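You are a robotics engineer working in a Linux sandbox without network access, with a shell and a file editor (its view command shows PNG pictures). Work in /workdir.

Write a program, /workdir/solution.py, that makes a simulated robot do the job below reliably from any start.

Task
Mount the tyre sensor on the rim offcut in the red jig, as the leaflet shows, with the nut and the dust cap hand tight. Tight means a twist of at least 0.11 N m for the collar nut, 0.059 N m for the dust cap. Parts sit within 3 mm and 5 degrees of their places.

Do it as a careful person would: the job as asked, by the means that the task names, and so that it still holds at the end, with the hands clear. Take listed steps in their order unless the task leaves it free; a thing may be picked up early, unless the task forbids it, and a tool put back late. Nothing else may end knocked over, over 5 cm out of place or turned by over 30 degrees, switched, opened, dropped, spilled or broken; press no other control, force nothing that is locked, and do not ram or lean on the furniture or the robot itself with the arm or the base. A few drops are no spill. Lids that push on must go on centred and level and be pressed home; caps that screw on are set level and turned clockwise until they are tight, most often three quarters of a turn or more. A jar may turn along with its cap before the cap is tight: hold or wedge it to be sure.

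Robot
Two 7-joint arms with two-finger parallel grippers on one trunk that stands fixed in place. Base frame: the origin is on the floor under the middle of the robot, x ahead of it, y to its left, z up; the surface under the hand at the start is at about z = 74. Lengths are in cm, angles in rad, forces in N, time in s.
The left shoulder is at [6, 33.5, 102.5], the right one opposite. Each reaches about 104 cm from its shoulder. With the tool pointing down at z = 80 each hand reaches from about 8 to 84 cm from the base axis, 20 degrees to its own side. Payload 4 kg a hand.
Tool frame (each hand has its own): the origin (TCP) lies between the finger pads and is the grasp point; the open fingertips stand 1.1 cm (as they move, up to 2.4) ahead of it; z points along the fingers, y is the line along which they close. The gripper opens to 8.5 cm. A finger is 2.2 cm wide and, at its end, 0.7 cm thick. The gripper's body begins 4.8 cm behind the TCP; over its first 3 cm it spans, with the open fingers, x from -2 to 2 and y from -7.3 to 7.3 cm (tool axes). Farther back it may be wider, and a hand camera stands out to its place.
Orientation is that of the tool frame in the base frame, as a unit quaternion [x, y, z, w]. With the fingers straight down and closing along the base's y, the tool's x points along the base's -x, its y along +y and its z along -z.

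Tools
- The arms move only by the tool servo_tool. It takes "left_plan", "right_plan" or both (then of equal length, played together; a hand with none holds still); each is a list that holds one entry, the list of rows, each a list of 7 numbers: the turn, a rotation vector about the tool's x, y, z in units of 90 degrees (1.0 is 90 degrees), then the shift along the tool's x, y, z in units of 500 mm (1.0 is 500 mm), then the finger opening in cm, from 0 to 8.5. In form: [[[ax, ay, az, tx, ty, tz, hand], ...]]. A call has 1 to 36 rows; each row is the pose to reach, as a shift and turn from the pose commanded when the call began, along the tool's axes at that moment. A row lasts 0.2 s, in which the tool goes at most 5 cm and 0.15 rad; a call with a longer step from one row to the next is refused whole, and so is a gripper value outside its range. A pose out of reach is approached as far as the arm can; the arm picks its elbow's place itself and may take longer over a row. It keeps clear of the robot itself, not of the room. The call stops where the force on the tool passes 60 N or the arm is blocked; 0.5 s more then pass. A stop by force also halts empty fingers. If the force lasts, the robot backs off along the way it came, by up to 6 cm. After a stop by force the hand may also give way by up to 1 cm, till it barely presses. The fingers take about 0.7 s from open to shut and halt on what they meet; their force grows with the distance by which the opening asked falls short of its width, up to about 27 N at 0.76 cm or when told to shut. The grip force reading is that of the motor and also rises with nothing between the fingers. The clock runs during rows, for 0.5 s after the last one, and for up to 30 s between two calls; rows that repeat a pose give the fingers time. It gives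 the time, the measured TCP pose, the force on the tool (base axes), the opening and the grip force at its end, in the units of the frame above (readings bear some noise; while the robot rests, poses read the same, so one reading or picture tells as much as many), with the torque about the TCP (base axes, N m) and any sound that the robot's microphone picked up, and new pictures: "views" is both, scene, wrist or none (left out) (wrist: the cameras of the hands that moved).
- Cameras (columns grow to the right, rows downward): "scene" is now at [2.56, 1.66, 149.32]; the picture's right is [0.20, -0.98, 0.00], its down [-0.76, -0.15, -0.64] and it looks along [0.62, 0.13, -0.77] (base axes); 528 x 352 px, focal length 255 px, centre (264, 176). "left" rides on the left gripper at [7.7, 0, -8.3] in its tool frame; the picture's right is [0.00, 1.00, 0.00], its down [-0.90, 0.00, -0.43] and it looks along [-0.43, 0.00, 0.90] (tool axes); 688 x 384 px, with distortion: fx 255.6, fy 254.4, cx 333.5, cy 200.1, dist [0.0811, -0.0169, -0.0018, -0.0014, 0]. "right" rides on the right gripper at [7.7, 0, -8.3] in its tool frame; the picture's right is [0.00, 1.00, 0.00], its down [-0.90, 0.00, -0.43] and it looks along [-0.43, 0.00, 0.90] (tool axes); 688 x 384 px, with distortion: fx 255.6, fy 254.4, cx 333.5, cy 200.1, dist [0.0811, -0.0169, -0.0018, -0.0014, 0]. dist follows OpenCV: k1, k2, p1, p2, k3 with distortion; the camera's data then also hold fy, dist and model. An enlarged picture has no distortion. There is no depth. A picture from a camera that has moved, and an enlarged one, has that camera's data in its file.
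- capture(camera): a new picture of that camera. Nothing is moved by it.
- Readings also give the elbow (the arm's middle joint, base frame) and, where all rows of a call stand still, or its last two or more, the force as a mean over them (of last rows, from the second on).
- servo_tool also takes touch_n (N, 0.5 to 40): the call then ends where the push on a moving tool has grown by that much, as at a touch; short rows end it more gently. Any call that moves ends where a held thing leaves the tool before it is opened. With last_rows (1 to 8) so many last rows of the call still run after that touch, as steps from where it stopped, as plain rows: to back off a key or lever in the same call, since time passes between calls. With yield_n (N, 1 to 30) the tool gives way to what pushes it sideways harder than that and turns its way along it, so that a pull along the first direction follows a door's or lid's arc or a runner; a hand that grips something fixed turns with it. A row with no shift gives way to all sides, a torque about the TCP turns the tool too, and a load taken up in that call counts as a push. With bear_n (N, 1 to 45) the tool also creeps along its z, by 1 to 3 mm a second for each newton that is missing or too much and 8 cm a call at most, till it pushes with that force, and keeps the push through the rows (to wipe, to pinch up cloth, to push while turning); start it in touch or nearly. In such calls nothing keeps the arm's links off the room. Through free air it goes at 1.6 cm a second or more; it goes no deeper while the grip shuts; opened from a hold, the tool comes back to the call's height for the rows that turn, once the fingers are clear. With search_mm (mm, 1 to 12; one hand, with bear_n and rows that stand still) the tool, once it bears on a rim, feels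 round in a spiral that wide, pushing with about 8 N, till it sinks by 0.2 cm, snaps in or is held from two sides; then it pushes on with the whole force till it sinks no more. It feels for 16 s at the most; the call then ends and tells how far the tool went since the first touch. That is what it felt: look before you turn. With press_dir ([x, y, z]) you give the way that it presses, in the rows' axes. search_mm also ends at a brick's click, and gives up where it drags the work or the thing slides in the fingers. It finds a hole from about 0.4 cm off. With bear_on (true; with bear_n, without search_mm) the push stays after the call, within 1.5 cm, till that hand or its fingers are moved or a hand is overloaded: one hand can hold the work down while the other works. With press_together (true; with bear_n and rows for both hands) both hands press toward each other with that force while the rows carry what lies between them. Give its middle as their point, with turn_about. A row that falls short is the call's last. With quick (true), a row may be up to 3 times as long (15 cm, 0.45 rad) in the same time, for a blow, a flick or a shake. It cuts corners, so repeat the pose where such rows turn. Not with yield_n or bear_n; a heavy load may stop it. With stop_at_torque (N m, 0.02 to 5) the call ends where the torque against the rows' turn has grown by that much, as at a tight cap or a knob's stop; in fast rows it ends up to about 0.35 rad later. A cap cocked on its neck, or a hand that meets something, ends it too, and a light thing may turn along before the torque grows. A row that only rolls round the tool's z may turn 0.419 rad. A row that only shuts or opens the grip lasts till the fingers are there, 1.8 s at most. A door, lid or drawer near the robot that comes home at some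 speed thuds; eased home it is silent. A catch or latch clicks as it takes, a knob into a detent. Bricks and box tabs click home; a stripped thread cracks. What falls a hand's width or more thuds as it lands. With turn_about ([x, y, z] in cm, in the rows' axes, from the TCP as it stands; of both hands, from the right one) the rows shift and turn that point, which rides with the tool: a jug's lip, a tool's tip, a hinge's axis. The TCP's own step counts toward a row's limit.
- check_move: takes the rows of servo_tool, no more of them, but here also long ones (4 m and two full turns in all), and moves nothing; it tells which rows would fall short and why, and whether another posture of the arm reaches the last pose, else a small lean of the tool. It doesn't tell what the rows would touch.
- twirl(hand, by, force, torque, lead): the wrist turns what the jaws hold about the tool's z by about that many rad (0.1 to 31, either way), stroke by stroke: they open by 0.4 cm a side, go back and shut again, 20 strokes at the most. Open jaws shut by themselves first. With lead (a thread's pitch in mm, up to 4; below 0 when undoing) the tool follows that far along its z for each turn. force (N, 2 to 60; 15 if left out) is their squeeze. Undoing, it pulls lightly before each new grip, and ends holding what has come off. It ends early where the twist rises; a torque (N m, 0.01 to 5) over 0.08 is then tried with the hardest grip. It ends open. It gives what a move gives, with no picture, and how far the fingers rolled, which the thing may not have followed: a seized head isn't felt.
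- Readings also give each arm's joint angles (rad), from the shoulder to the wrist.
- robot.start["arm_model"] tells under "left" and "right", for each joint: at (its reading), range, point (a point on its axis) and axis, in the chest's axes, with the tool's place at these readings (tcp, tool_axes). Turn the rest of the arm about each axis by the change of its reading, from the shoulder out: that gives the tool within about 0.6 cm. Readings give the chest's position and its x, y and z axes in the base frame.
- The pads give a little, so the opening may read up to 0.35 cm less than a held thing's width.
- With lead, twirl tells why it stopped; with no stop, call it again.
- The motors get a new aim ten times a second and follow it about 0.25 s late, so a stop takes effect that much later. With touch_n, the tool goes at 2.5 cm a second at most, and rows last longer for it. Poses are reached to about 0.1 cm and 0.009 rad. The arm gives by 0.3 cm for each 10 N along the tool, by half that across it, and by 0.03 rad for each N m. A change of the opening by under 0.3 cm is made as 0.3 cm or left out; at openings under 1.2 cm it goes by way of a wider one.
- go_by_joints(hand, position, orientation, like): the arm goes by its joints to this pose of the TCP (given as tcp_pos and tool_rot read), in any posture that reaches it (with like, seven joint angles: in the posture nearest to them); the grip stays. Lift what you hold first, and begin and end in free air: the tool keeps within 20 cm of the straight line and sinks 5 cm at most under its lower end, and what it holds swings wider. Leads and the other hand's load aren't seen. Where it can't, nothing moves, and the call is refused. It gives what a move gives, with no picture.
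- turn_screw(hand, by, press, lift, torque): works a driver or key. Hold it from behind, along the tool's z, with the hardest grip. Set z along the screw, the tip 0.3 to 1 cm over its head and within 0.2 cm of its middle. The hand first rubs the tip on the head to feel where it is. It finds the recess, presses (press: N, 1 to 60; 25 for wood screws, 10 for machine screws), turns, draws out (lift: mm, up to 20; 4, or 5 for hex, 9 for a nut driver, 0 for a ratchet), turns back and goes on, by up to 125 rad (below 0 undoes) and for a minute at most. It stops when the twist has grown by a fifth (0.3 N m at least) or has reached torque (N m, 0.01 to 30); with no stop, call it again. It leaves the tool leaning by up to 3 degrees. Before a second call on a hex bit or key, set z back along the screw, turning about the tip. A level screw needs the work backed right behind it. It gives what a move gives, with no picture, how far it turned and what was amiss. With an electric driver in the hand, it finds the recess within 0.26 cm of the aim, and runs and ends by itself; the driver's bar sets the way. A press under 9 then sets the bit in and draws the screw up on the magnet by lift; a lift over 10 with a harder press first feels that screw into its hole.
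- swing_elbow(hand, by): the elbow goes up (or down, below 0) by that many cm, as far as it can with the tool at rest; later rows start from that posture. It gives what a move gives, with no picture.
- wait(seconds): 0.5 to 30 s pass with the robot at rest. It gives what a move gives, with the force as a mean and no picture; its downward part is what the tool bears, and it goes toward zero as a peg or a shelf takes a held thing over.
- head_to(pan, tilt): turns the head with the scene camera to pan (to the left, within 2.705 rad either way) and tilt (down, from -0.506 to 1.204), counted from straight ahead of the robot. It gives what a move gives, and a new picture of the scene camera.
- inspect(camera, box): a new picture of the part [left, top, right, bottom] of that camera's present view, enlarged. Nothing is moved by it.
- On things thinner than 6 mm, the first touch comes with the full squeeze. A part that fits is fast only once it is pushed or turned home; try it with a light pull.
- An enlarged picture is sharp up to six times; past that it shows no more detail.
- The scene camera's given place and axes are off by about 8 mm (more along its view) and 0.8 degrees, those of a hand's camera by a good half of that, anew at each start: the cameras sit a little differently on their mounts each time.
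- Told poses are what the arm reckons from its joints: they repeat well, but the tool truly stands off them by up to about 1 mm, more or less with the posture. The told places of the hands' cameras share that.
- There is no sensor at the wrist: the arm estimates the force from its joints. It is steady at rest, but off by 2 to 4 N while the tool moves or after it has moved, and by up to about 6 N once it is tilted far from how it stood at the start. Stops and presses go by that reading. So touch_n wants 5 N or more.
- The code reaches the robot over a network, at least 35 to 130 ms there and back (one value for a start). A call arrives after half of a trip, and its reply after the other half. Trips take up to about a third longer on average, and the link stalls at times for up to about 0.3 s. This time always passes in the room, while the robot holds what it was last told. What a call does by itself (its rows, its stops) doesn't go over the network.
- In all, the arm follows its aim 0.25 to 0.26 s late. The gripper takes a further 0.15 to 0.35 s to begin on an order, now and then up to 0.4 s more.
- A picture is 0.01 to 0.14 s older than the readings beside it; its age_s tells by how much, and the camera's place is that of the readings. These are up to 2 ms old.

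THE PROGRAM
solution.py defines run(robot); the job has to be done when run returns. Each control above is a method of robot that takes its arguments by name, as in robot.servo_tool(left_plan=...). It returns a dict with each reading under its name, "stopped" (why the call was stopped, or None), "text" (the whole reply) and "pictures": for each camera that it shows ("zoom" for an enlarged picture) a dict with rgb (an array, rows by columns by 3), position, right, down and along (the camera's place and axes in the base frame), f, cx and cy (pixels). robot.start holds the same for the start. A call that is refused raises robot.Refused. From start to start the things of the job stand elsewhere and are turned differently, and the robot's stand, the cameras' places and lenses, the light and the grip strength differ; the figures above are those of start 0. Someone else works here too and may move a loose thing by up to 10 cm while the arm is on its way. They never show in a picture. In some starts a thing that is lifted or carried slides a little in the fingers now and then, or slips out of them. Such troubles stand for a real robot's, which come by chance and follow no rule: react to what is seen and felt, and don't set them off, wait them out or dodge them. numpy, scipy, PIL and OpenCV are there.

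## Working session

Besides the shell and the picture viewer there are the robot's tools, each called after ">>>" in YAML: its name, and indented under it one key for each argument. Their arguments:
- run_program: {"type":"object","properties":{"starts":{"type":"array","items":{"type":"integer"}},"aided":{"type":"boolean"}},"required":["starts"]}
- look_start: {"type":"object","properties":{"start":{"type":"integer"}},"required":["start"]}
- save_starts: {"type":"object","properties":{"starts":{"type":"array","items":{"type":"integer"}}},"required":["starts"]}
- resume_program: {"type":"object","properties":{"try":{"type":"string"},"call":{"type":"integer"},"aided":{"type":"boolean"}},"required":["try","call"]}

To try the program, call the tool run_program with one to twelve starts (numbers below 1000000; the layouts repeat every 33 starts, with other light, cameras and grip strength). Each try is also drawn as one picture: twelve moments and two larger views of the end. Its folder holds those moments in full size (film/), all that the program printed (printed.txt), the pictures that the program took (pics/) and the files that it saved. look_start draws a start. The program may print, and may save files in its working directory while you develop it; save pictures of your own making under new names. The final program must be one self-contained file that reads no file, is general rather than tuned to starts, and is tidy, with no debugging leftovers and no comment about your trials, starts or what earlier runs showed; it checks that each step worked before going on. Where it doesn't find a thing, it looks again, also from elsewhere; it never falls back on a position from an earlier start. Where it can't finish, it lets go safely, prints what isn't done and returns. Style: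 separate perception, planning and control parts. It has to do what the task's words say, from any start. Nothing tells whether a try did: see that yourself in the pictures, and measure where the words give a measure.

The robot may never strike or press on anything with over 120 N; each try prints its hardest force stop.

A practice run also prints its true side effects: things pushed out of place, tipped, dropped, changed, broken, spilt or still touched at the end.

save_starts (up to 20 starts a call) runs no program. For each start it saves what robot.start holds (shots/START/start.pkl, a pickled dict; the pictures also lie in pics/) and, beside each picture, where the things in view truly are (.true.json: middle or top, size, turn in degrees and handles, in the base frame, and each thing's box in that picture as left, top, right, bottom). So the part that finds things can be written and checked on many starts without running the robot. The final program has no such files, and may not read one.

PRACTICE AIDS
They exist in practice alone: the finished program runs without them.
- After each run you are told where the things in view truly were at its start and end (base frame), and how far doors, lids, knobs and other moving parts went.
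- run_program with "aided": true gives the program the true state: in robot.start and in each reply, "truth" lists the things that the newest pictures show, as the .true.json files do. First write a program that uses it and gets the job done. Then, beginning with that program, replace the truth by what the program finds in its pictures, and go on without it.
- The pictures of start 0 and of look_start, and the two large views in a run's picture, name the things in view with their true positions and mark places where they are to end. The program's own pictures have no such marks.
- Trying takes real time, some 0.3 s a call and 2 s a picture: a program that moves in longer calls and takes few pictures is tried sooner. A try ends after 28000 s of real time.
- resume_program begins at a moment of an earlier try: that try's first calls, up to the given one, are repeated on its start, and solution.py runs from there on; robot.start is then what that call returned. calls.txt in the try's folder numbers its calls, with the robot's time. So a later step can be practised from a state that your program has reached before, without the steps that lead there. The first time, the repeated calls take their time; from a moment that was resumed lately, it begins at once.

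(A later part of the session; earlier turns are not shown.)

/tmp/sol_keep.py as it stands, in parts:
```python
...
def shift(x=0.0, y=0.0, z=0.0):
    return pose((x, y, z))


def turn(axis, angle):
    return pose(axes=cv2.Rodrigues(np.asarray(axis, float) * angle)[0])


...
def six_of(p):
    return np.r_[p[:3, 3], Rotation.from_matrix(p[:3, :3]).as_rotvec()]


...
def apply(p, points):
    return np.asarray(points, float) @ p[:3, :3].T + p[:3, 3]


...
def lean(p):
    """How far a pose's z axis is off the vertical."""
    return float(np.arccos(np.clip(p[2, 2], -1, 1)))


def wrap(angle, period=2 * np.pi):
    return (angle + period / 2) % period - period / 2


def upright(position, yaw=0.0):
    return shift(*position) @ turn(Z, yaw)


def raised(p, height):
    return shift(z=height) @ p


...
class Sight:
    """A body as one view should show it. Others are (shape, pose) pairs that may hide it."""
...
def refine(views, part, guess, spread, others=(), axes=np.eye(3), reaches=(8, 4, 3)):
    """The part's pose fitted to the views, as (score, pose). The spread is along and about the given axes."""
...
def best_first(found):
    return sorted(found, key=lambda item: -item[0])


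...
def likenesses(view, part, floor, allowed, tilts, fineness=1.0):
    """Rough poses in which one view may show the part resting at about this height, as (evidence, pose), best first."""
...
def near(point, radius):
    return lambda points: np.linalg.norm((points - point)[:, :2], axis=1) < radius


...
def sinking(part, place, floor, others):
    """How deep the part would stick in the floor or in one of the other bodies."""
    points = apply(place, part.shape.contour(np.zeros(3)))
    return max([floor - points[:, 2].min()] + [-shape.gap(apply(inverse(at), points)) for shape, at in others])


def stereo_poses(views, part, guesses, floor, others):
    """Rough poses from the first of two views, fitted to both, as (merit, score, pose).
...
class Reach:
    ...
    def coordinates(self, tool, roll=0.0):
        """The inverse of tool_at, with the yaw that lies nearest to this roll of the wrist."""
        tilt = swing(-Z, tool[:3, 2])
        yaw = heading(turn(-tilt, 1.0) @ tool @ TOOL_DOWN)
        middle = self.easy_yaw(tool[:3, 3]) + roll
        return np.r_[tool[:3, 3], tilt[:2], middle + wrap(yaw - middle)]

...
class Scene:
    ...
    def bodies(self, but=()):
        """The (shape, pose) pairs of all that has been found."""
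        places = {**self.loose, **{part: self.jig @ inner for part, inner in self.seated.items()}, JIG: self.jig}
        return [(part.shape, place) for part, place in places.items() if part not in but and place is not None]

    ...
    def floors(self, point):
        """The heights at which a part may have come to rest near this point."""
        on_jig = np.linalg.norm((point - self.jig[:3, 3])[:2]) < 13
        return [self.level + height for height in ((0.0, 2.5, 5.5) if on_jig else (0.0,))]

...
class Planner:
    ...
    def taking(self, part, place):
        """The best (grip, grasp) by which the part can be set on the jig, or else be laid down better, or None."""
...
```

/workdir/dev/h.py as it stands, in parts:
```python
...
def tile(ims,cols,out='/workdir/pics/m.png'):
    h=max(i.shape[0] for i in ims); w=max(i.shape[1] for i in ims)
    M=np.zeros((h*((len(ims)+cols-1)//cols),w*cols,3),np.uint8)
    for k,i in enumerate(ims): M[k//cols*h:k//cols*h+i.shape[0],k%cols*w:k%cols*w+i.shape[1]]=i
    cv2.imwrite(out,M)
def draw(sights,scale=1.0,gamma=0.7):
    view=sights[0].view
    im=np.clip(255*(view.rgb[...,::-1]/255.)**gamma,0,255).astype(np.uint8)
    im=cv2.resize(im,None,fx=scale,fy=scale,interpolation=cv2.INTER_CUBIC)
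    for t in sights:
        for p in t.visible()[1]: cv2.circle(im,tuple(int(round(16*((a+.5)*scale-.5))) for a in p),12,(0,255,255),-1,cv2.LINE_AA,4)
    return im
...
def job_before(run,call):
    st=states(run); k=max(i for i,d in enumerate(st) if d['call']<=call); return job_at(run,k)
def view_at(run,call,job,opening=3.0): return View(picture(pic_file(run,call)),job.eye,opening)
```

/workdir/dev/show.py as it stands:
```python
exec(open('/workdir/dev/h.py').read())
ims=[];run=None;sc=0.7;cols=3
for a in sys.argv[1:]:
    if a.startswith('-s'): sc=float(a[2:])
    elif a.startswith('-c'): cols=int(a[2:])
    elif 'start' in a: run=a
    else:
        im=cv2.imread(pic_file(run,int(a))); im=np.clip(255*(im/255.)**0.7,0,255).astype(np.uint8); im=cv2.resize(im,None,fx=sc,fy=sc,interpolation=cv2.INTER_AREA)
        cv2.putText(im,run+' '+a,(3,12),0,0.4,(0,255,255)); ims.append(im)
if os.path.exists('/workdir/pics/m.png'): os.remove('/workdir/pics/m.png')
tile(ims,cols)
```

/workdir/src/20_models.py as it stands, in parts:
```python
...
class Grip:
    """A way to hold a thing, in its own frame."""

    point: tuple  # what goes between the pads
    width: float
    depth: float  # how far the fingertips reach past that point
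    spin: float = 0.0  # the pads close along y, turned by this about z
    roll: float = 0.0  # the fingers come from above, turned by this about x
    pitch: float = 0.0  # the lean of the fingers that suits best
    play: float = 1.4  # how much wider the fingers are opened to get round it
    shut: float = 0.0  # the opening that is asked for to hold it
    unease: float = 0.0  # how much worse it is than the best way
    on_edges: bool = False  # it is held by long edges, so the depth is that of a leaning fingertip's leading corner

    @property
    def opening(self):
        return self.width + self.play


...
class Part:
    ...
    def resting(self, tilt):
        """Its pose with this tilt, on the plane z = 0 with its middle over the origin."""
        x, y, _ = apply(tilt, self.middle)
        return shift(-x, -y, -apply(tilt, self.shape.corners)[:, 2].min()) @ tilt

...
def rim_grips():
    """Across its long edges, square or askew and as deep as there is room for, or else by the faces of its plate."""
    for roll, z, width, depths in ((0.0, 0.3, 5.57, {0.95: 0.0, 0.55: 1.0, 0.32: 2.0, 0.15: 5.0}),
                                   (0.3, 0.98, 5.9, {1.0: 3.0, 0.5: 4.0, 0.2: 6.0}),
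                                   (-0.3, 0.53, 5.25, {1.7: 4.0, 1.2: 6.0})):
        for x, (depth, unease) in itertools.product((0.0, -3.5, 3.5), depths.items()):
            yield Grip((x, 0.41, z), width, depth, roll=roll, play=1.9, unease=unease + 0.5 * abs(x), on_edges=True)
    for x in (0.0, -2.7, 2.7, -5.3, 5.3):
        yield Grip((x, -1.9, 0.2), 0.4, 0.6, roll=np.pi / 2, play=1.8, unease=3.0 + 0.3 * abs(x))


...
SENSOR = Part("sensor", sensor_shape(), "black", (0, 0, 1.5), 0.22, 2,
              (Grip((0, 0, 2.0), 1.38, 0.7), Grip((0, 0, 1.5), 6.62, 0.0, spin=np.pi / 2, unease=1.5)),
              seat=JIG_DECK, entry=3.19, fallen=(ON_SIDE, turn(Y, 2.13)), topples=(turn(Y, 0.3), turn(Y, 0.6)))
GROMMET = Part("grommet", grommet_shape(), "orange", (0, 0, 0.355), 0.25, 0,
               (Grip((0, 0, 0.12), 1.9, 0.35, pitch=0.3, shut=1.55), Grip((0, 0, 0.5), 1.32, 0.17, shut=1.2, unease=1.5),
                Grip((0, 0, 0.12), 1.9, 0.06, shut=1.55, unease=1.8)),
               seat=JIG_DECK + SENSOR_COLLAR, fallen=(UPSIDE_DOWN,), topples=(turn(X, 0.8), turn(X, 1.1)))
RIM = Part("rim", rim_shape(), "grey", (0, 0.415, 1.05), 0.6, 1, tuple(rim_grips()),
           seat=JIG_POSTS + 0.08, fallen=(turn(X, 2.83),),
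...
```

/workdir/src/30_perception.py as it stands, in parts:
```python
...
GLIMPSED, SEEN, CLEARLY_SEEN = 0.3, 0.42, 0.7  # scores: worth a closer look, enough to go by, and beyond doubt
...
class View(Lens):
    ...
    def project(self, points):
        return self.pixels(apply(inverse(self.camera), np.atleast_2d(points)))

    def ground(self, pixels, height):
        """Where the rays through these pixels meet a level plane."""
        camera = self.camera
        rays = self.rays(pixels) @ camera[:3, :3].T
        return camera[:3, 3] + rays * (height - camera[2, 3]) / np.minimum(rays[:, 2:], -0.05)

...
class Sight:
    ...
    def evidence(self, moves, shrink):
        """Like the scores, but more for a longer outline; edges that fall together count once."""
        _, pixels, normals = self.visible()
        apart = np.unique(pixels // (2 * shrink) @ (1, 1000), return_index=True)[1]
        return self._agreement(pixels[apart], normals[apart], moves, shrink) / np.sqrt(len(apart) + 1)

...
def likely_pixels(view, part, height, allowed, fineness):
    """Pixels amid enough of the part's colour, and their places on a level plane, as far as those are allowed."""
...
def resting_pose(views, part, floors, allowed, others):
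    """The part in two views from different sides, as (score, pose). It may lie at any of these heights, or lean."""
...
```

```bash
cd /workdir && cat src/30_perception.py
```

```text
# ======================================================================================
# Perception: the parts' edges are matched with the pictures of the left hand's camera.
# ======================================================================================

GLIMPSED, SEEN, CLEARLY_SEEN = 0.3, 0.42, 0.7  # scores: worth a closer look, enough to go by, and beyond doubt


def tool_pose(reply, side):
    return pose(reply[side + "_tcp_pos"], Rotation.from_quat(reply[side + "_tool_rot"]).as_matrix())


def camera_pose(picture):
    axes = np.stack([picture["right"], picture["down"], picture["along"]], axis=1)
    return pose(picture["position"], Rotation.from_matrix(axes).as_matrix())


class Lens:
    """Turns points in the camera's frame into pixels, and pixels into rays."""

    def __init__(self, picture):
        self.focal = np.array([picture["f"], picture.get("fy", picture["f"])], float)
        self.centre = np.array([picture["cx"], picture["cy"]], float) - 0.5
        self.dist = np.array(picture.get("dist", np.zeros(5)), float)
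        self.size = np.array(picture["rgb"].shape[1::-1])

    def _bend(self, flat):
        x, y = flat.T
        k1, k2, p1, p2, k3 = self.dist
        r2 = np.minimum(x * x + y * y, 3.0)
        gain = r2 * (k1 + r2 * (k2 + r2 * k3))
        return np.stack([x * gain + 2 * p1 * x * y + p2 * (r2 + 2 * x * x),
                         y * gain + 2 * p2 * x * y + p1 * (r2 + 2 * y * y)], axis=1)

    def pixels(self, local):
        flat = local[:, :2] / np.maximum(local[:, 2:], 1e-3)
        return (flat + self._bend(flat) if self.dist.any() else flat) * self.focal + self.centre

    def rays(self, pixels):
        bent = flat = (np.asarray(pixels, float) - self.centre) / self.focal
        for _ in range(5):
            flat = bent - self._bend(flat)
        return np.c_[flat, np.ones(len(flat))]


class View(Lens):
    """One picture, with the tool's pose and opening when it was taken."""

    def __init__(self, picture, eye, opening):
        super().__init__(picture)
        self.eye, self.opening = eye, round(float(opening), 2)
        self.tool = camera_pose(picture) @ inverse(eye.told_mount)
        self.rgb = np.ascontiguousarray(picture["rgb"][..., :3]).astype(np.float32)
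        self.tone = cv2.GaussianBlur(np.log(self.rgb + 25.0), (0, 0), 1.0)
        red, green, blue = cv2.split(cv2.GaussianBlur(np.log(self.rgb + 8.0), (0, 0), 1.0))
        self.chroma = np.dstack([red - blue, green - (red + blue) / 2])
        self._fields = {}

    @property
    def camera(self):
        return self.tool @ self.eye.mount

    @property
    def hand(self):
        return hand_shape(self.opening), self.tool

    def project(self, points):
        return self.pixels(apply(inverse(self.camera), np.atleast_2d(points)))

    def ground(self, pixels, height):
        """Where the rays through these pixels meet a level plane."""
        camera = self.camera
        rays = self.rays(pixels) @ camera[:3, :3].T
        return camera[:3, 3] + rays * (height - camera[2, 3]) / np.minimum(rays[:, 2:], -0.05)

    def scale(self, point):
        """Pixels to the cm at this point."""
        return self.focal[0] / max(apply(inverse(self.camera), point)[2], 5.0)

    def coloured(self, colour):
        """The pixels of one colour, told by how they differ from the board's blue."""
        warm, green = cv2.split(self.chroma - self.eye.board_chroma)
        plain, light = np.abs(green) < 0.15, self.tone[..., 1]
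        blue, grey = plain & (warm < 0.22), plain & (warm > 0.22) & (warm < 0.87)
        return {
            "blue": blue,
            "grey": grey,
            "black": grey & (light < np.median(light[blue] if blue.any() else light) - 0.15),
            "wood": plain & (warm > 0.87) & (warm < 1.45),
            "red": (warm > 1.0) & (green < -0.23),
            "orange": (warm > 1.3) & (green > -0.23),
            "green": (warm < 0.95) & (green > 0.2),
        }[colour]

    def field(self, shrink):
        """The edges of the picture made smaller, as complex numbers: their firmness and twice their direction."""
        if shrink not in self._fields:
            small = cv2.resize(self.rgb, None, fx=1 / shrink, fy=1 / shrink, interpolation=cv2.INTER_AREA)
            tone = cv2.GaussianBlur(np.log(small + 25.0), (0, 0), 0.7)
            slope = (cv2.Sobel(tone, -1, 1, 0) + 1j * cv2.Sobel(tone, -1, 0, 1)) / 8
            field = (slope**2).sum(axis=2) / ((np.abs(slope) ** 2).sum(axis=2) + 0.04**2)
            self._fields[shrink] = field.astype(np.complex64)
        return self._fields[shrink]

    def edges_across(self, pixels, normals, reach):
        """The clearest edges along each normal: how far off they lie, and how clear they are."""
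        steps = np.arange(-reach - 2, reach + 3)
        along = normals[:, ::-1] * (1, -1)
        profile = 0
        for side in (-2.0, 0.0, 2.0):
            at = ((pixels + side * along)[:, None] + steps[:, None] * normals[:, None]).astype(np.float32)
            profile += cv2.remap(self.tone, at[..., 0], at[..., 1], cv2.INTER_LINEAR, None, cv2.BORDER_REPLICATE) / 3
        slope = np.linalg.norm(profile[:, 2:] - profile[:, :-2], axis=2) / 2
        a, b, c = slope[:, :-2], slope[:, 1:-1], slope[:, 2:]
        peak = (b >= a) & (b > c)
        where = steps[2:-2] + np.where(peak, 0.5 * (a - c) / np.minimum(a - 2 * b + c, -1e-9), 0)
        strength = peak * b**2 / (b**2 + 0.04**2) * (1 + np.minimum(b / 0.3, 1)) / 2
        best = np.argsort(-strength, axis=1)[:, :6]
        return np.take_along_axis(where, best, 1), np.take_along_axis(strength, best, 1)


@dataclass
class Sight:
    """A body as one view should show it. Others are (shape, pose) pairs that may hide it."""

    view: View
    shape: Shape
    place: np.ndarray
    others: tuple = ()

    def outline(self, chosen):
        local = inverse(self.view.camera) @ self.place
        return self.view.pixels(apply(local, self.shape.contour(inverse(local)[:3, 3], chosen)))

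    def visible(self):
        """The edge points in plain view: their numbers, their pixels and the normals there."""
        view, shape, camera = self.view, self.shape, self.view.camera
        local = inverse(camera) @ self.place
        eye = inverse(local)[:3, 3]
        points = shape.contour(eye)
        seen = apply(local, points)
        pixels = view.pixels(seen)
        run = view.pixels(apply(local, points + 0.01 * shape.tangents)) - pixels
        good = shape.on_surface(eye) & (seen[:, 2] > 1) & np.all((pixels > 4) & (pixels < view.size - 5), axis=1)
        good &= np.linalg.norm(run, axis=1) * seen[:, 2] > 0.002 * view.focal[0]
        for body, place in ((shape, self.place), *self.others):
            back = inverse(place) @ camera
            good[good] = ~body.hides(back[:3, 3], apply(back, seen[good]))
        chosen = np.flatnonzero(good)
        return chosen, pixels[chosen], unit(run[chosen, ::-1] * (1, -1))

    def shrink(self, fineness=1.0):
        """By how much to make the picture smaller so that a pixel is about a step between edge points."""
        pixels = 0.7 * self.shape.spacing * self.view.scale(self.place[:3, 3]) / fineness
        return max(round(2 * pixels) / 2, 1.0)

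    def _agreement(self, pixels, normals, moves, shrink):
        field = self.view.field(shrink)
        spots = np.rint((pixels + 0.5) / shrink - 0.5).astype(int) + np.rint(moves / shrink).astype(int)[:, None]
        found = field[np.clip(spots[..., 1], 0, field.shape[0] - 1), np.clip(spots[..., 0], 0, field.shape[1] - 1)]
        return (found @ ((normals[:, 0] - 1j * normals[:, 1]) ** 2).astype(np.complex64)).real

    def scores(self, moves, shrink):
        """How well the picture's edges run along the outline, from 0 to 1, when that is moved by these pixels."""
        _, pixels, normals = self.visible()
        fewest = min(0.2 * len(self.shape.points), 250)
        return self._agreement(pixels, normals, moves, shrink) / max(len(pixels), fewest)

    def evidence(self, moves, shrink):
        """Like the scores, but more for a longer outline; edges that fall together count once."""
        _, pixels, normals = self.visible()
        apart = np.unique(pixels // (2 * shrink) @ (1, 1000), return_index=True)[1]
        return self._agreement(pixels[apart], normals[apart], moves, shrink) / np.sqrt(len(apart) + 1)

    def score(self, fineness=2.5):
        return float(self.scores(np.zeros((1, 2)), self.shrink(fineness))[0])


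def fit(sights_for, spread, reaches):
    """The small numbers, each expected within its spread of zero, that lay these sights' outlines on the edges."""
    spread = np.array(spread, float)
    x, free = np.zeros(len(spread)), np.flatnonzero(spread)
    prior = 1 / spread[free] ** 2
    for reach in reaches:
        sights = sights_for(x)
        picks = [sight.visible() for sight in sights]
        found = [s.view.edges_across(p[1], p[2], reach) for s, p in zip(sights, picks) if len(p[0])]
        if not found:
            break
        where, strength = (np.vstack(column) for column in zip(*found))
        slopes = np.stack([
            np.concatenate([np.sum((s.outline(p[0]) - p[1]) * p[2], axis=1) for s, p in zip(sights_for(x + dx), picks)])
            for dx in 1e-5 * np.eye(len(x))[free]], axis=1) / 1e-5
        step = np.zeros(len(free))
        for sigma in np.geomspace(reach / 2, max(reach / 6, 0.6), 12):
            likeness = strength * np.exp(-0.5 * ((where - (slopes @ step)[:, None]) / sigma) ** 2)
            share = 0.25 * likeness / (likeness.sum(axis=1, keepdims=True) + 0.1)
            firmness = slopes.T @ (slopes * share.sum(axis=1, keepdims=True)) + np.diag(prior)
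            step = np.linalg.solve(firmness, slopes.T @ (share * where).sum(axis=1) - prior * x[free])
        x[free] += step
    return x


def refine(views, part, guess, spread, others=(), axes=np.eye(3), reaches=(8, 4, 3)):
    """The part's pose fitted to the views, as (score, pose). The spread is along and about the given axes."""
    middle = pose(apply(guess, part.middle), axes)

    def sights_for(x):
        place = middle @ nudge(x) @ inverse(middle) @ guess
        return [Sight(view, part.shape, place, (view.hand, *others)) for view in views]

    sights = sights_for(fit(sights_for, spread, reaches))
    return float(np.mean([sight.score() for sight in sights])), sights[0].place


def best_first(found):
    return sorted(found, key=lambda item: -item[0])


def refine_widely(views, part, guess, spread, others=()):
    """The fit that starts at the guess, unless one that starts a spread away from it is clearly better."""

    def exactness(item):
        sights = [Sight(view, part.shape, item[1], (view.hand, *others)) for view in views]
        return np.mean([sight.score(part.shape.spacing / 0.043) for sight in sights])

    steps = np.diag(spread)[np.multiply(spread, [1] * 3 + [part.radius / 2] * 3) > 0.05]
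    plain = refine(views, part, guess, spread, others)
    best = max((refine(views, part, guess @ nudge(step), spread, others) for step in (*steps, *-steps)), key=exactness)
    return best if exactness(best) > exactness(plain) + 0.02 else plain


def likely_pixels(view, part, height, allowed, fineness):
    """Pixels amid enough of the part's colour, and their places on a level plane, as far as those are allowed."""
    centre = view.ground([view.size / 2], height)[0]
    shrink = Sight(view, part.shape, shift(*centre)).shrink(fineness)
    mask = cv2.resize(view.coloured(part.colour).astype(np.float32), None, fx=1 / shrink, fy=1 / shrink,
                      interpolation=cv2.INTER_AREA)
    girth = np.sort(np.ptp(part.shape.corners, axis=0))[:2].mean()
    hand, tool = view.hand

    def places(chosen):
        pixels = (np.argwhere(chosen)[:, ::-1] + 0.5) * shrink - 0.5
        return pixels, view.ground(pixels, height)

    mask[mask > 0] *= ~hand.hides(view.eye.mount[:3, 3], apply(inverse(tool), places(mask > 0)[1]))
    pixels, points = places(cv2.GaussianBlur(mask, (0, 0), 0.3 * girth * view.scale(centre) / shrink) > part.cover)
    keep = allowed(points)
    return pixels[keep], points[keep], shrink


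def likenesses(view, part, floor, allowed, tilts, fineness=1.0):
    """Rough poses in which one view may show the part resting at about this height, as (evidence, pose), best first."""
    pixels, points, shrink = likely_pixels(view, part, floor + part.middle[2], allowed, fineness)
    if not len(points):
        return []
    offsets = (points - (points.min(axis=0) + points.max(axis=0)) / 2)[:, :2]
    cells = np.unique(np.rint(offsets / 5), axis=0, return_inverse=True)[1].ravel()
    found = []
    for cell, tilt in itertools.product(np.unique(cells), tilts):
        spots, centre, rest = pixels[cells == cell], points[cells == cell].mean(axis=0), part.resting(tilt)
        lift = apply(rest, part.middle)[2]
        anchor = spots[np.argmin(np.linalg.norm(points[cells == cell] - centre, axis=1))]
        best = (0.0,)
        for yaw in part.yaws(tilt, fineness):
            place = shift(*view.ground([anchor], floor + lift)[0]) @ upright((0, 0, -lift), yaw) @ rest
            scores = Sight(view, part.shape, place).evidence(spots - anchor, shrink)
            best = max(best, (scores.max(), yaw, scores.argmax()))
        if best[0] > 0:
            middle = view.ground([spots[best[2]]], floor + lift)[0]
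            found.append((best[0], shift(*middle) @ upright((0, 0, -lift), best[1]) @ rest))
    return best_first(found)


def sharpened(views, part, place, spread, others):
    """A fit that starts from a rough pose."""
    reach = int(np.clip(3 * Sight(views[0], part.shape, place).shrink(), 4, 16))
    return refine(views, part, place, spread, others, reaches=(reach, reach // 2 + 1, 3))


def sightings(view, part, floor, allowed, tilts=(np.eye(4),), others=()):
    """The best of the likenesses, fitted to the view."""
    return best_first(sharpened([view], part, place, (0.3, 0.3, 0.3, 0.02, 0.02, 0.1), others)
                      for _, place in likenesses(view, part, floor, allowed, tilts)[:4])


def near(point, radius):
    return lambda points: np.linalg.norm((points - point)[:, :2], axis=1) < radius


def ranged(view, other, part, place):
    """The pose moved along one view's line of sight to where the other view shows it best."""
    middle, sight = apply(place, part.middle), Sight(other, part.shape, place)
    slides = np.outer(np.arange(-3.0, 3.0, part.shape.spacing), unit(middle - view.camera[:3, 3]))
    scores = sight.scores(other.project(middle + slides) - other.project(middle), sight.shrink())
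    return shift(*slides[scores.argmax()]) @ place


def sinking(part, place, floor, others):
    """How deep the part would stick in the floor or in one of the other bodies."""
    points = apply(place, part.shape.contour(np.zeros(3)))
    return max([floor - points[:, 2].min()] + [-shape.gap(apply(inverse(at), points)) for shape, at in others])


def stereo_poses(views, part, guesses, floor, others):
    """Rough poses from the first of two views, fitted to both, as (merit, score, pose).

    The merit grows with the length of edge that a pose explains, so a part is not taken to lie upside down
    merely because less of it would then show. A pose that sinks into another body loses by that.
    """
    found = []
    for _, place in guesses:
        score, place = sharpened(views, part, ranged(*views, part, place), (0.3, 0.3, 0.3, 0.15, 0.15, 0.15), others)
        score, place = refine(views, part, place, (0.2, 0.2, 0.2, 0.05, 0.05, 0.05), others)
        edges = sum(len(Sight(view, part.shape, place, (view.hand, *others)).visible()[0]) for view in views)
        score -= float(np.clip(0.5 * sinking(part, place, floor, others) - 0.12, 0.0, 0.3))
        found.append(((score - SEEN) * edges, score, place))
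    return found


def resting_pose(views, part, floors, allowed, others):
    """The part in two views from different sides, as (score, pose). It may lie at any of these heights, or lean."""
    found = [(0.0, 0.0, np.eye(4))]
    for floor, tilt, pair in itertools.product(floors, part.flat_tilts, (views, views[::-1])):
        found += stereo_poses(pair, part, likenesses(pair[0], part, floor, allowed, [tilt])[:2], floors[0], others)
    _, score, place = best_first(found)[0]
    log("  flat", part.name, [(round(m), round(s, 2), six_of(raised(p, -floors[0]))) for m, s, p in best_first(found)[:1]])  #DBG
    if score < CLEARLY_SEEN or lean(place) > 0.1:
        fineness = 1.0 if part.small else part.shape.spacing / 0.42
        for floor, pair in zip(floors * 2, itertools.cycle((views, views[::-1]))):
            guesses = likenesses(pair[0], part, floor, allowed, part.all_tilts, fineness)
            found += stereo_poses(pair, part, guesses[:6], floors[0], others)
        _, score, place = best_first(found)[0]
        log("  leaning", part.name, [(round(m), round(s, 2), six_of(raised(p, -floors[0]))) for m, s, p in best_first(found)[:2]])  #DBG
    return score, part.tidied(place, floors[0])


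def held_pose(view, part, grip, expected):
    """The part's pose in the tool frame, as (score, pose). It may have slid or swung between the pads.

    One view tells little about a slide along the line of sight or a swing, so those have to earn their place.
    """
    pivot = apply(expected, grip.point)
    ray = unit((pivot - view.eye.mount[:3, 3]) * (1, 0, 1))
    axes = np.stack([np.cross(Y, ray), Y, ray], axis=1)

    def merit(item):
        score, held = item
        depth = (apply(held, grip.point) - pivot) @ ray
        return score - 0.25 * (abs(depth) + abs(six_of(held @ inverse(expected))[4]))

    def fitted(held, spread):
        score, place = refine([view], part, view.tool @ held, spread, (), view.tool[:3, :3] @ axes, (10, 5, 3))
        return score, inverse(view.tool) @ place

    shrink = Sight(view, part.shape, view.tool @ expected).shrink()
    slides = np.outer(np.arange(-1.5, 1.5, 0.5 * part.shape.spacing), axes[:, 0])
    moves = view.project(apply(view.tool, pivot + slides)) - view.project(apply(view.tool, pivot))
    rough = []
    for depth, angle in itertools.product((-0.6, -0.3, 0.0, 0.3, 0.6), np.arange(-8, 9) * min(0.08, 0.3 / part.radius)):
        held = shift(*(pivot + depth * ray)) @ turn(Y, angle) @ shift(*-pivot) @ expected
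        scores = Sight(view, part.shape, view.tool @ held, (view.hand,)).scores(moves, shrink)
        rough.append((scores.max(), shift(*slides[scores.argmax()]) @ held))
    unmoved = (shift(y=aside) @ expected for aside in np.linspace(-0.15, 0.15, 7))
    found = best_first(fitted(held, (0.01, 0.03, 0.004, 0.002, 0.001, 0.01)) for held in unmoved)[:1]
    found += [fitted(held, (0.1, 0.05, 0.1, 0.01, 0.02, 0.04)) for _, held in sorted(rough, key=merit)[-4:]]
    for s, h in (found[0], max(found[1:], key=merit)):  #DBG
        log("    held", round(s, 2), round(merit((s, h)), 2), apply(h, grip.point) - pivot, six_of(h @ inverse(expected))[3:])  #DBG
    best = max(found, key=merit)
    return best if merit(best) > merit(found[0]) + 0.04 else found[0]


def sagged_pose(view, part, grip, expected):
    """Like held_pose, for a part that has slid down to the fingertips and may hang askew."""
    pivot, found = shift(*apply(expected, grip.point)), []
    for sag, roll, angle in itertools.product(np.arange(1, 5) * 0.4, (-0.1, 0.0, 0.1), np.arange(-2, 3) * 0.15):
        held = pivot @ turn(X, roll) @ turn(Y, angle) @ shift(z=sag) @ inverse(pivot) @ expected
        found.append(refine([view], part, view.tool @ held, (0.2, 0.1, 0.2, 0.05, 0.05, 0.05), (), view.tool[:3, :3],
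                            (10, 5, 3)))
    score, place = best_first(found)[0]
    return score, inverse(view.tool) @ place


def turned_like(place, other):
    """The pose or its half turn, whichever faces more nearly like the other."""
    return place if place[:3, 0] @ other[:3, 0] > 0 else place @ turn(Z, np.pi)


def facing_front(views, places):
    """The jig's pose in each view, turned so that its FRONT label lies where the views show white on the red."""
    spots = np.linspace(0.2, 0.8, 15)[:, None] * (LABEL[1] - LABEL[0]) + LABEL[0] + (0, 0.15, 0)

    def whiteness(poses):
        pixels = [np.clip(v.project(apply(p, spots)).astype(int), 0, v.size - 1) for v, p in zip(views, poses)]
        return np.mean([view.chroma[p[:, 1], p[:, 0], 1] for view, p in zip(views, pixels)])

    return max(([turned_like(place, places[0] @ turn(Z, angle)) for place in places] for angle in (0, np.pi)),
               key=whiteness)


def blue_ground(view, level):
    """Points on the outline of the board, as far as the view shows it."""
    mask = cv2.morphologyEx(view.coloured("blue").astype(np.uint8), cv2.MORPH_OPEN, np.ones((5, 5)))
    outlines = cv2.findContours(mask, cv2.RETR_EXTERNAL, cv2.CHAIN_APPROX_NONE)[0]
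    return view.ground(max(outlines, key=cv2.contourArea)[::5, 0], level)


def pegs_and_holders(view, level):
    """Points over whatever is wooden in the view."""
    mask = cv2.morphologyEx(view.coloured("wood").astype(np.uint8), cv2.MORPH_OPEN, np.ones((3, 3)))
    points = view.ground(np.argwhere(mask)[:, ::-1], level + 0.6)
    return np.unique(np.round(points / 0.3), axis=0) * 0.3


class Eye:
    """The left hand's camera: takes views, and knows how it truly sits on the hand."""

    def __init__(self, robot, arm):
        self.robot, self.arm = robot, arm
        picture = robot.start["pictures"][arm.side]
        self.lens = Lens(picture)
        self.mount = self.told_mount = inverse(arm.pose) @ camera_pose(picture)
        self.board_chroma = np.zeros(2, np.float32)

    def whole(self):
        return View(self.robot.capture(camera=self.arm.side)["pictures"][self.arm.side], self, self.arm.width)

    def zoom(self, box):
        reply = self.robot.inspect(camera=self.arm.side, box=[int(round(edge)) for edge in box])
        return View(reply["pictures"]["zoom"], self, self.arm.width)

    def look(self, points, margin):
        """An enlarged view that takes in these points with a margin in cm."""
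        local = apply(inverse(self.arm.pose @ self.mount), np.atleast_2d(points))
        pixels, size = self.lens.pixels(local), self.lens.size
        extent = np.ptp(pixels, axis=0) + 2 * margin * self.lens.focal / local[:, 2].mean()
        half = size / 2 * np.clip((extent / size).max(), 1 / 6, 0.95)
        middle = np.clip((pixels.min(axis=0) + pixels.max(axis=0)) / 2, half, size - half)
        return self.zoom([*(middle - half), *(middle + half)])

    def balance(self, view):
        """Take the board's blue in this light as the measure for all colours; tells whether the board shows."""
        blue = view.chroma[view.chroma[..., 0] < -0.2]
        if len(blue) > 5000:
            self.board_chroma = np.median(blue, axis=0)
        return len(blue) > 5000

    def calibrate(self, views, places):
        """Fit the camera's mount to views of the jig from all round. Gives (score, jig's pose)."""
        corners = JIG.shape.corners[:24]
        seen = [apply(inverse(view.camera) @ place, corners) for view, place in zip(views, places)]
        first = upright(places[0][:3, 3], heading(places[0]))
        spread = np.array([0.5] * 3 + [0.01] * 3 + [1.0] * 3 + [0.05])

        def model(x):
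            return self.told_mount @ nudge(x[:6]), first @ upright(x[6:9], x[9])

        def misses(x):
            mount, jig = model(x)
            gaps = [view.pixels(apply(inverse(view.tool @ mount) @ jig, corners)) - view.pixels(points)
                    for view, points in zip(views, seen)]
            return np.r_[np.ravel(gaps) / 8, x / spread]

        rough = least_squares(misses, np.zeros(10), loss="soft_l1").x

        def sights_for(x):
            mount, jig = model(rough + x[:10])
            sights = []
            for view, slack in zip(views, x[10:].reshape(-1, 3)):
                back = view.camera @ inverse(view.tool @ mount)
                hand = (view.hand[0], back @ view.tool)
                sights.append(Sight(view, JIG.shape, back @ shift(*slack) @ jig, (hand,)))
            return sights

        x = fit(sights_for, np.r_[spread, np.full(3 * len(views), 0.03)], (8, 4, 3))
        score = float(np.mean([sight.score() for sight in sights_for(x)]))
        self.mount, jig = model(rough + x[:10])
        return score, jig
```

```bash
cd /workdir && rm -f pics/m.png; python3 dev/show.py 057_start149 38 40 44 46 -s0.7 -c2; grep -E "^ ?(3[4-9]|4[0-9]) " runs/057_start149/log.txt | cut -c1-200
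```

```text
 34 TROUBLE Dropped('practice drop') 3.81 [61.53 15.59 86.37]
 36 CHECKPOINT
 40   flat sensor [(0, 0.0, array([  0.   ,   0.   , -75.129,   0.   ,   0.   ,   0.   ]))]
 40   leaning sensor [(0, 0.0, array([  0.   ,   0.   , -75.129,   0.   ,   0.   ,   0.   ])), (-5, 0.41, array([61.806, 13.861, 10.882,  1.822,  1.374, -0.953]))]
 42 candidate sensor 0.6 [61.344  9.409 79.312 -1.567  1.648  0.904]
 46   flat sensor [(23, 0.47, array([63.198, 13.198,  8.026,  1.733,  1.59 , -0.895]))]
 46   leaning sensor [(56, 0.56, array([63.169, 12.457, 10.012,  2.179,  2.003, -0.077])), (51, 0.55, array([63.235, 12.278,  8.765,  2.182,  2.001,  0.076]))]
 46 candidate sensor 0.6 [63.236 12.925 79.22  -1.771  1.479  0.952]
```

View /workdir/pics/m.png

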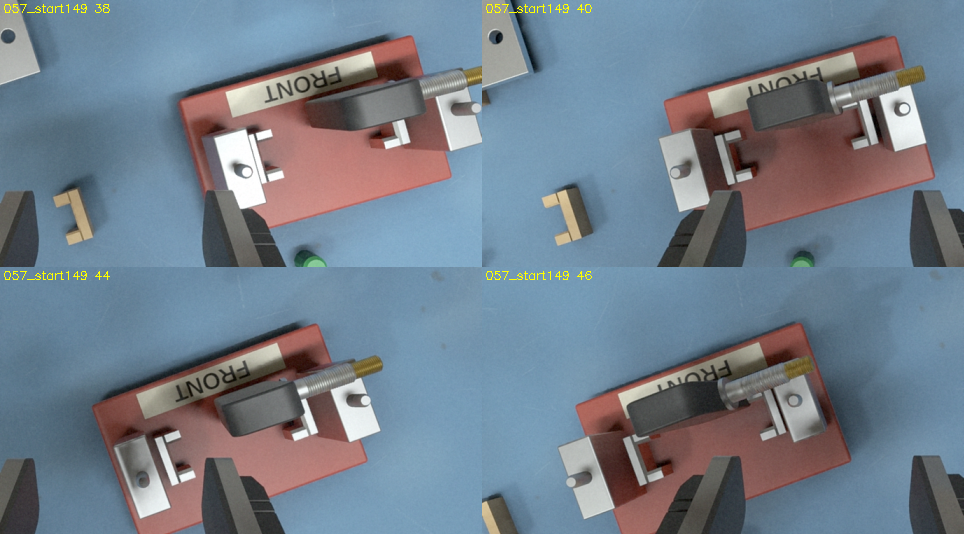

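```bash
cd /workdir && cat dev/h.py | head -70; cat dev/q18.py
```

```text
# offline harness: restore a Job from a checkpoint
import glob,json,os,sys,time,pickle
import numpy as np, cv2
np.set_printoptions(precision=2,suppress=True,linewidth=200)
for f in sorted(glob.glob('/workdir/src/[0-6]*.py'))+['/workdir/dev/run_dev.py']: exec(open(f).read())
def log(*a): print(*a)
def picture(f):
    p=json.load(open(f[:-4]+'.json')); p['rgb']=cv2.imread(f)[...,::-1].copy(); return p
class FakeRobot:
    def __init__(s,n): s.start=pickle.load(open(f'/workdir/shots/{n%33}/start.pkl','rb'))
def states(run): return [json.loads(l) for l in open(f'/workdir/runs/{run}/state.jsonl')]
def job_at(run,k):
    job=Job(FakeRobot(int(run.split('start')[1]))); restore(job,states(run)[k]); return job
def tile(ims,cols,out='/workdir/pics/m.png'):
    h=max(i.shape[0] for i in ims); w=max(i.shape[1] for i in ims)
    M=np.zeros((h*((len(ims)+cols-1)//cols),w*cols,3),np.uint8)
    for k,i in enumerate(ims): M[k//cols*h:k//cols*h+i.shape[0],k%cols*w:k%cols*w+i.shape[1]]=i
    cv2.imwrite(out,M)
def draw(sights,scale=1.0,gamma=0.7):
    view=sights[0].view
    im=np.clip(255*(view.rgb[...,::-1]/255.)**gamma,0,255).astype(np.uint8)
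    im=cv2.resize(im,None,fx=scale,fy=scale,interpolation=cv2.INTER_CUBIC)
    for t in sights:
        for p in t.visible()[1]: cv2.circle(im,tuple(int(round(16*((a+.5)*scale-.5))) for a in p),12,(0,255,255),-1,cv2.LINE_AA,4)
    return im
def pic_file(run,call):
    calls=[int(l.split()[0]) for l in open(f'/workdir/runs/{run}/pics.txt') if l.split()[0].isdigit()]
    fs=[f for f in sorted(glob.glob(f'/workdir/runs/{run}/pics/*.png'),key=lambda f:int(os.path.basename(f).split('_')[0])) if not os.path.basename(f).startswith('000')]
    fs=fs[len(fs)-len(calls):]
    return fs[calls.index(call)]
def job_before(run,call):
    st=states(run); k=max(i for i,d in enumerate(st) if d['call']<=call); return job_at(run,k)
def view_at(run,call,job,opening=3.0): return View(picture(pic_file(run,call)),job.eye,opening)
exec(open('/workdir/dev/h.py').read())
ims=[]
for run,calls in (('038_start9',(229,231)),('038_start3',(185,187))):
    part=RIM; job=job_before(run,calls[0]); vs=[view_at(run,c,job,8.0) for c in calls]; sc=job.scene
    mid=np.mean([v.ground([v.size/2],sc.level+1.5)[0] for v in vs],axis=0)
    s,pl=resting_pose(vs,part,sc.floors(mid),near(mid,2.4),sc.bodies(but=(part,)))
    print(run,round(s,2),pl[2,:3],pl[:3,3]-(0,0,sc.level))
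    ims+=[draw([Sight(v,part.shape,pl,(v.hand,))],0.7) for v in vs]
os.remove('/workdir/pics/m.png'); tile(ims,2)
```

```bash
cd /workdir && cat > dev/q30.py <<'E'
exec(open('/workdir/dev/h.py').read())
run='057_start149'; part=SENSOR
job=job_before(run,44); sc=job.scene
vs=[view_at(run,c,job,4.8) for c in (44,46)]
others=sc.bodies(but=(part,))
best=[]
for yaw in np.arange(0,6.28,0.15):
  for a in (1.3,1.45,1.6):
    if abs(wrap(yaw-(-np.pi/2)))>0.5: continue
    pl=upright((61.2,12.2,sc.level+1.8),yaw)@part.resting(turn(Y,a))
    for dx,dy in itertools.product((-.7,0,.7),(-1.4,-.7,0,.7)):
        s,p=refine(vs,part,shift(dx,dy)@pl,(0.3,0.3,0.3,0.15,0.15,0.15),others,reaches=(16,9,3))
        best.append((s,p))
s,p=best_first(best)[0]
print(s,six_of(raised(p,-sc.level)),apply(p,part.middle)-(0,0,sc.level),lean(p),sinking(part,p,sc.level,others))
print(stereo_poses(vs,part,[(0,p)],sc.level,others))
mid=np.array([61.344,9.409,79.3])
for floor in sc.floors(mid):
  for pair in (vs,vs[::-1]):
    g=likenesses(pair[0],part,floor,near(apply(p,part.middle),2.4),part.all_tilts,part.shape.spacing/0.42)
    print(round(floor-sc.level,1),len(g),[(i,round(float(e),1),round(lean(q),1)) for i,(e,q) in enumerate(g) if q[:3,2]@p[:3,2]>0.93][:4],[(round(float(e),1),round(lean(q),1)) for e,q in g[:6]])
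os.remove('/workdir/pics/m.png'); tile([draw([Sight(v,part.shape,p,(v.hand,*others))],0.7) for v in vs],2)
E
OMP_NUM_THREADS=1 timeout 570 python3 -u dev/q30.py
```

```text
0.6874397695064545 [61.34 12.53  4.98  1.14  1.08 -1.32] [61.26 11.04  5.19] 1.425443174824895 -0.0986231691386319
[(134.8045116007328, 0.6869396269321442, array([[-0.01,  1.  , -0.05, 61.34],
       [-0.14, -0.05, -0.99, 12.53],
       [-0.99, -0.  ,  0.14, 80.11],
       [ 0.  ,  0.  ,  0.  ,  1.  ]]))]
0.0 65 [(27, 3.8, 1.2), (29, 3.8, 1.2), (30, 3.8, 1.2), (42, 3.4, 1.5)] [(5.3, 3.0), (5.3, 2.4), (5.2, 2.7), (5.2, 2.7), (4.9, 2.4), (4.9, 2.4)]
0.0 65 [(5, 4.1, 1.5), (17, 3.9, 1.2), (21, 3.7, 1.5), (35, 3.6, 1.2)] [(4.7, 2.7), (4.6, 2.7), (4.3, 2.4), (4.2, 1.5), (4.2, 0.9), (4.1, 1.5)]
2.5 65 [(15, 4.4, 1.8)] [(5.2, 2.4), (5.2, 3.0), (5.0, 2.4), (5.0, 2.1), (4.8, 1.2), (4.7, 2.7)]
2.5 65 [(6, 4.3, 1.2), (14, 4.2, 1.5), (18, 4.0, 1.8), (22, 3.9, 1.5)] [(4.7, 2.1), (4.6, 2.7), (4.6, 2.7), (4.5, 2.7), (4.4, 1.2), (4.3, 2.4)]
5.5 65 [(63, 3.0, 1.2), (64, 2.9, 1.5)] [(4.8, 3.0), (4.7, 2.4), (4.7, 3.0), (4.5, 1.8), (4.5, 0.3), (4.5, 0.9)]
5.5 65 [(22, 3.9, 1.5), (47, 3.5, 1.2)] [(4.6, 2.7), (4.5, 1.8), (4.5, 2.1), (4.5, 2.1), (4.5, 2.7), (4.4, 1.8)]
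```

```bash
cd /workdir && python3 - <<'E'
p='src/30_perception.py'
s=open(p).read()
old='''        for floor, pair in zip(floors * 2, itertools.cycle((views, views[::-1]))):
            guesses = likenesses(pair[0], part, floor, allowed, part.all_tilts, fineness)
            found += stereo_poses(pair, part, guesses[:6], floors[0], others)
        _, score, place = best_first(found)[0]
'''
new='''        searches = [(pair, likenesses(pair[0], part, floor, allowed, part.all_tilts, fineness))
                    for floor, pair in zip(floors * 2, itertools.cycle((views, views[::-1])))]
        for first in range(0, 24, 6):  # less likely guesses are tried while something shows but fits badly
            for pair, guesses in searches:
                found += stereo_poses(pair, part, guesses[first:first + 6], floors[0], others)
            _, score, place = best_first(found)[0]
            if not SEEN < score < SEEN + 0.2:
                break
'''
assert old in s
open(p,'w').write(s.replace(old,new))

p='src/20_models.py'
s=open(p).read()
old='''            yield Grip((x, 0.41, z), width, depth, roll=roll, play=1.9, unease=unease + 0.5 * abs(x), on_edges=True)
'''
new='''            play = 1.9 if roll or depth > 0.5 else 1.1
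            yield Grip((x, 0.41, z), width, depth, roll=roll, play=play, unease=unease + 0.5 * abs(x), on_edges=True)
'''
assert old in s
s=s.replace(old,new)
old='''               (Grip((0, 0, 0.12), 1.9, 0.35, pitch=0.3, shut=1.55), Grip((0, 0, 0.5), 1.32, 0.17, shut=1.2, unease=1.5),
                Grip((0, 0, 0.12), 1.9, 0.06, shut=1.55, unease=1.8)),
'''
new='''               (Grip((0, 0, 0.12), 1.9, 0.35, pitch=0.3, shut=1.55),
                Grip((0, 0, 0.5), 1.32, 0.17, shut=1.2, unease=1.5),
                Grip((0, 0, 0.12), 1.9, 0.06, shut=1.55, unease=1.8)),
'''
assert old in s
s=s.replace(old,new)
s=s.replace("shut: float = 0.0  # the opening that is asked for to hold it","shut: float = 0.0  # the opening that is asked for to hold it; rubber would squash if the fingers shut fully")
open(p,'w').write(s)
E
cat > dev/q31.py <<'E'
exec(open('/workdir/dev/h.py').read())
run='057_start149'; part=SENSOR
job=job_before(run,44); sc=job.scene
for calls,mid in (((44,46),(61.344,9.409,79.3)),((48,50),(63.2,12.9,79.3)),((78,80),(61.3,9.4,79.3))):
    vs=[view_at(run,c,job,4.8) for c in calls]; t=time.time()
    mid=np.mean([v.ground([v.size/2],sc.level+3)[0] for v in vs],axis=0)
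    s,p=resting_pose(vs,part,sc.floors(mid),near(mid,2.4),sc.bodies(but=(part,)))
    print(s,apply(p,part.middle),lean(p),time.time()-t)
    if s>0.62:
        t=time.time(); r=job.planner.taking(part,p); print(r and (r[0],job.arm.reach.coordinates(p@r[1])),time.time()-t)
E
OMP_NUM_THREADS=1 timeout 570 python3 -u dev/q31.py
```

```text
  flat sensor [(23, 0.47, array([63.2 , 13.2 ,  8.03,  1.73,  1.59, -0.9 ]))]
  leaning sensor [(58, 0.56, array([63.14, 12.39,  9.46,  2.04,  1.89, -0.14])), (56, 0.56, array([63.17, 12.46, 10.01,  2.18,  2.  , -0.08]))]
0.5638388097286224 [63.39 11.9  83.19] 2.7680605568857857 87.85410785675049
  flat sensor [(15, 0.46, array([62.79, 13.45,  6.43,  1.68,  1.58, -0.79]))]
  leaning sensor [(30, 0.48, array([62.55, 10.93,  7.49, -1.91,  2.02, -0.06])), (25, 0.48, array([63.7 , 14.44,  9.89,  2.14,  1.98, -0.13]))]
0.4849487841129303 [62.97 11.25 81.21] 2.7811252002103357 64.79402709007263
  flat sensor [(14, 0.45, array([63.12, 12.26,  8.79,  1.75,  1.65, -0.79]))]
  leaning sensor [(61, 0.57, array([63.11, 12.1 ,  9.36,  2.16,  1.97,  0.03])), (60, 0.57, array([63.16, 12.7 ,  9.36,  2.17,  1.97,  0.02]))]
0.5725007653236389 [63.35 11.89 83.02] 2.9280397740274524 82.25537967681885
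```

```bash
cd /workdir && python3 - <<'E'
p='src/30_perception.py'
s=open(p).read()
old='''        for floor, pair in zip(floors * 2, itertools.cycle((views, views[::-1]))):
            guesses = likenesses(pair[0], part, floor, allowed, part.all_tilts, fineness)
            found += stereo_poses(pair, part, guesses[:6], floors[0], others)
        _, score, place = best_first(found)[0]
'''
new='''        searches = [(pair, likenesses(pair[0], part, floor, allowed, part.all_tilts, fineness))
                    for floor, pair in zip(floors * 2, itertools.cycle((views, views[::-1])))]
        for first in range(0, 24, 6):  # less likely guesses are tried while something shows but fits badly
            for pair, guesses in searches:
                found += stereo_poses(pair, part, guesses[first:first + 6], floors[0], others)
            _, score, place = best_first(found)[0]
            if not SEEN < score < SEEN + 0.2:
                break
'''
assert new in s
open(p,'w').write(s.replace(new,old))
E
cat > dev/q32.py <<'E'
exec(open('/workdir/dev/h.py').read())
run='057_start149'; part=SENSOR
job=job_before(run,44); sc=job.scene
others=sc.bodies(but=(part,))
true=np.array([[-0.01,1.,-0.05,61.34],[-0.14,-0.05,-0.99,12.53],[-0.99,-0.,0.14,80.11],[0,0,0,1.]])
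for calls in ((38,40),(44,46),(48,50)):
  vs=[view_at(run,c,job,4.8) for c in calls]
  mid=np.mean([v.ground([v.size/2],sc.level+3)[0] for v in vs],axis=0)
  print('mid',mid)
  for v in vs:
    pix,pts,shrink=likely_pixels(v,part,sc.level+2.5+1.5,lambda p:np.ones(len(p),bool),part.shape.spacing/0.42)
    c=v.project(apply(true,part.middle))[0]
    S=Sight(v,part.shape,true)
    print(len(pix),shrink,np.linalg.norm(pix-c,axis=1).min(),v.ground([c],sc.level+4)[0],'evid',S.evidence(np.zeros((1,2)),shrink), [round(float(Sight(v,part.shape,shift(*apply(true,part.middle))@turn(Z,a)@shift(*-apply(true,part.middle))@true).evidence(np.zeros((1,2)),shrink)[0]),1) for a in (-.13,.13)])
E
OMP_NUM_THREADS=1 timeout 570 python3 -u dev/q32.py
```

```text
mid [61.47 15.63 78.13]
200 8.5 5.136370247856768 [61.14 10.45 79.13] evid [2.72] [2.2, 2.4]
249 8.5 4.3622489070025185 [61.36 11.11 79.13] evid [3.6] [2.2, 2.6]
mid [61.33 10.67 78.13]
285 8.5 1.5156923438551795 [61.13 10.74 79.13] evid [4.] [2.0, 2.8]
341 8.5 3.5286454655363464 [61.4  11.4  79.13] evid [3.82] [2.4, 4.1]
mid [62.98 14.19 78.13]
230 8.5 2.8775541286090354 [61.05 10.53 79.13] evid [4.12] [1.9, 2.2]
310 8.5 2.8117017316185016 [61.28 11.2  79.13] evid [2.74] [1.3, 1.9]
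```

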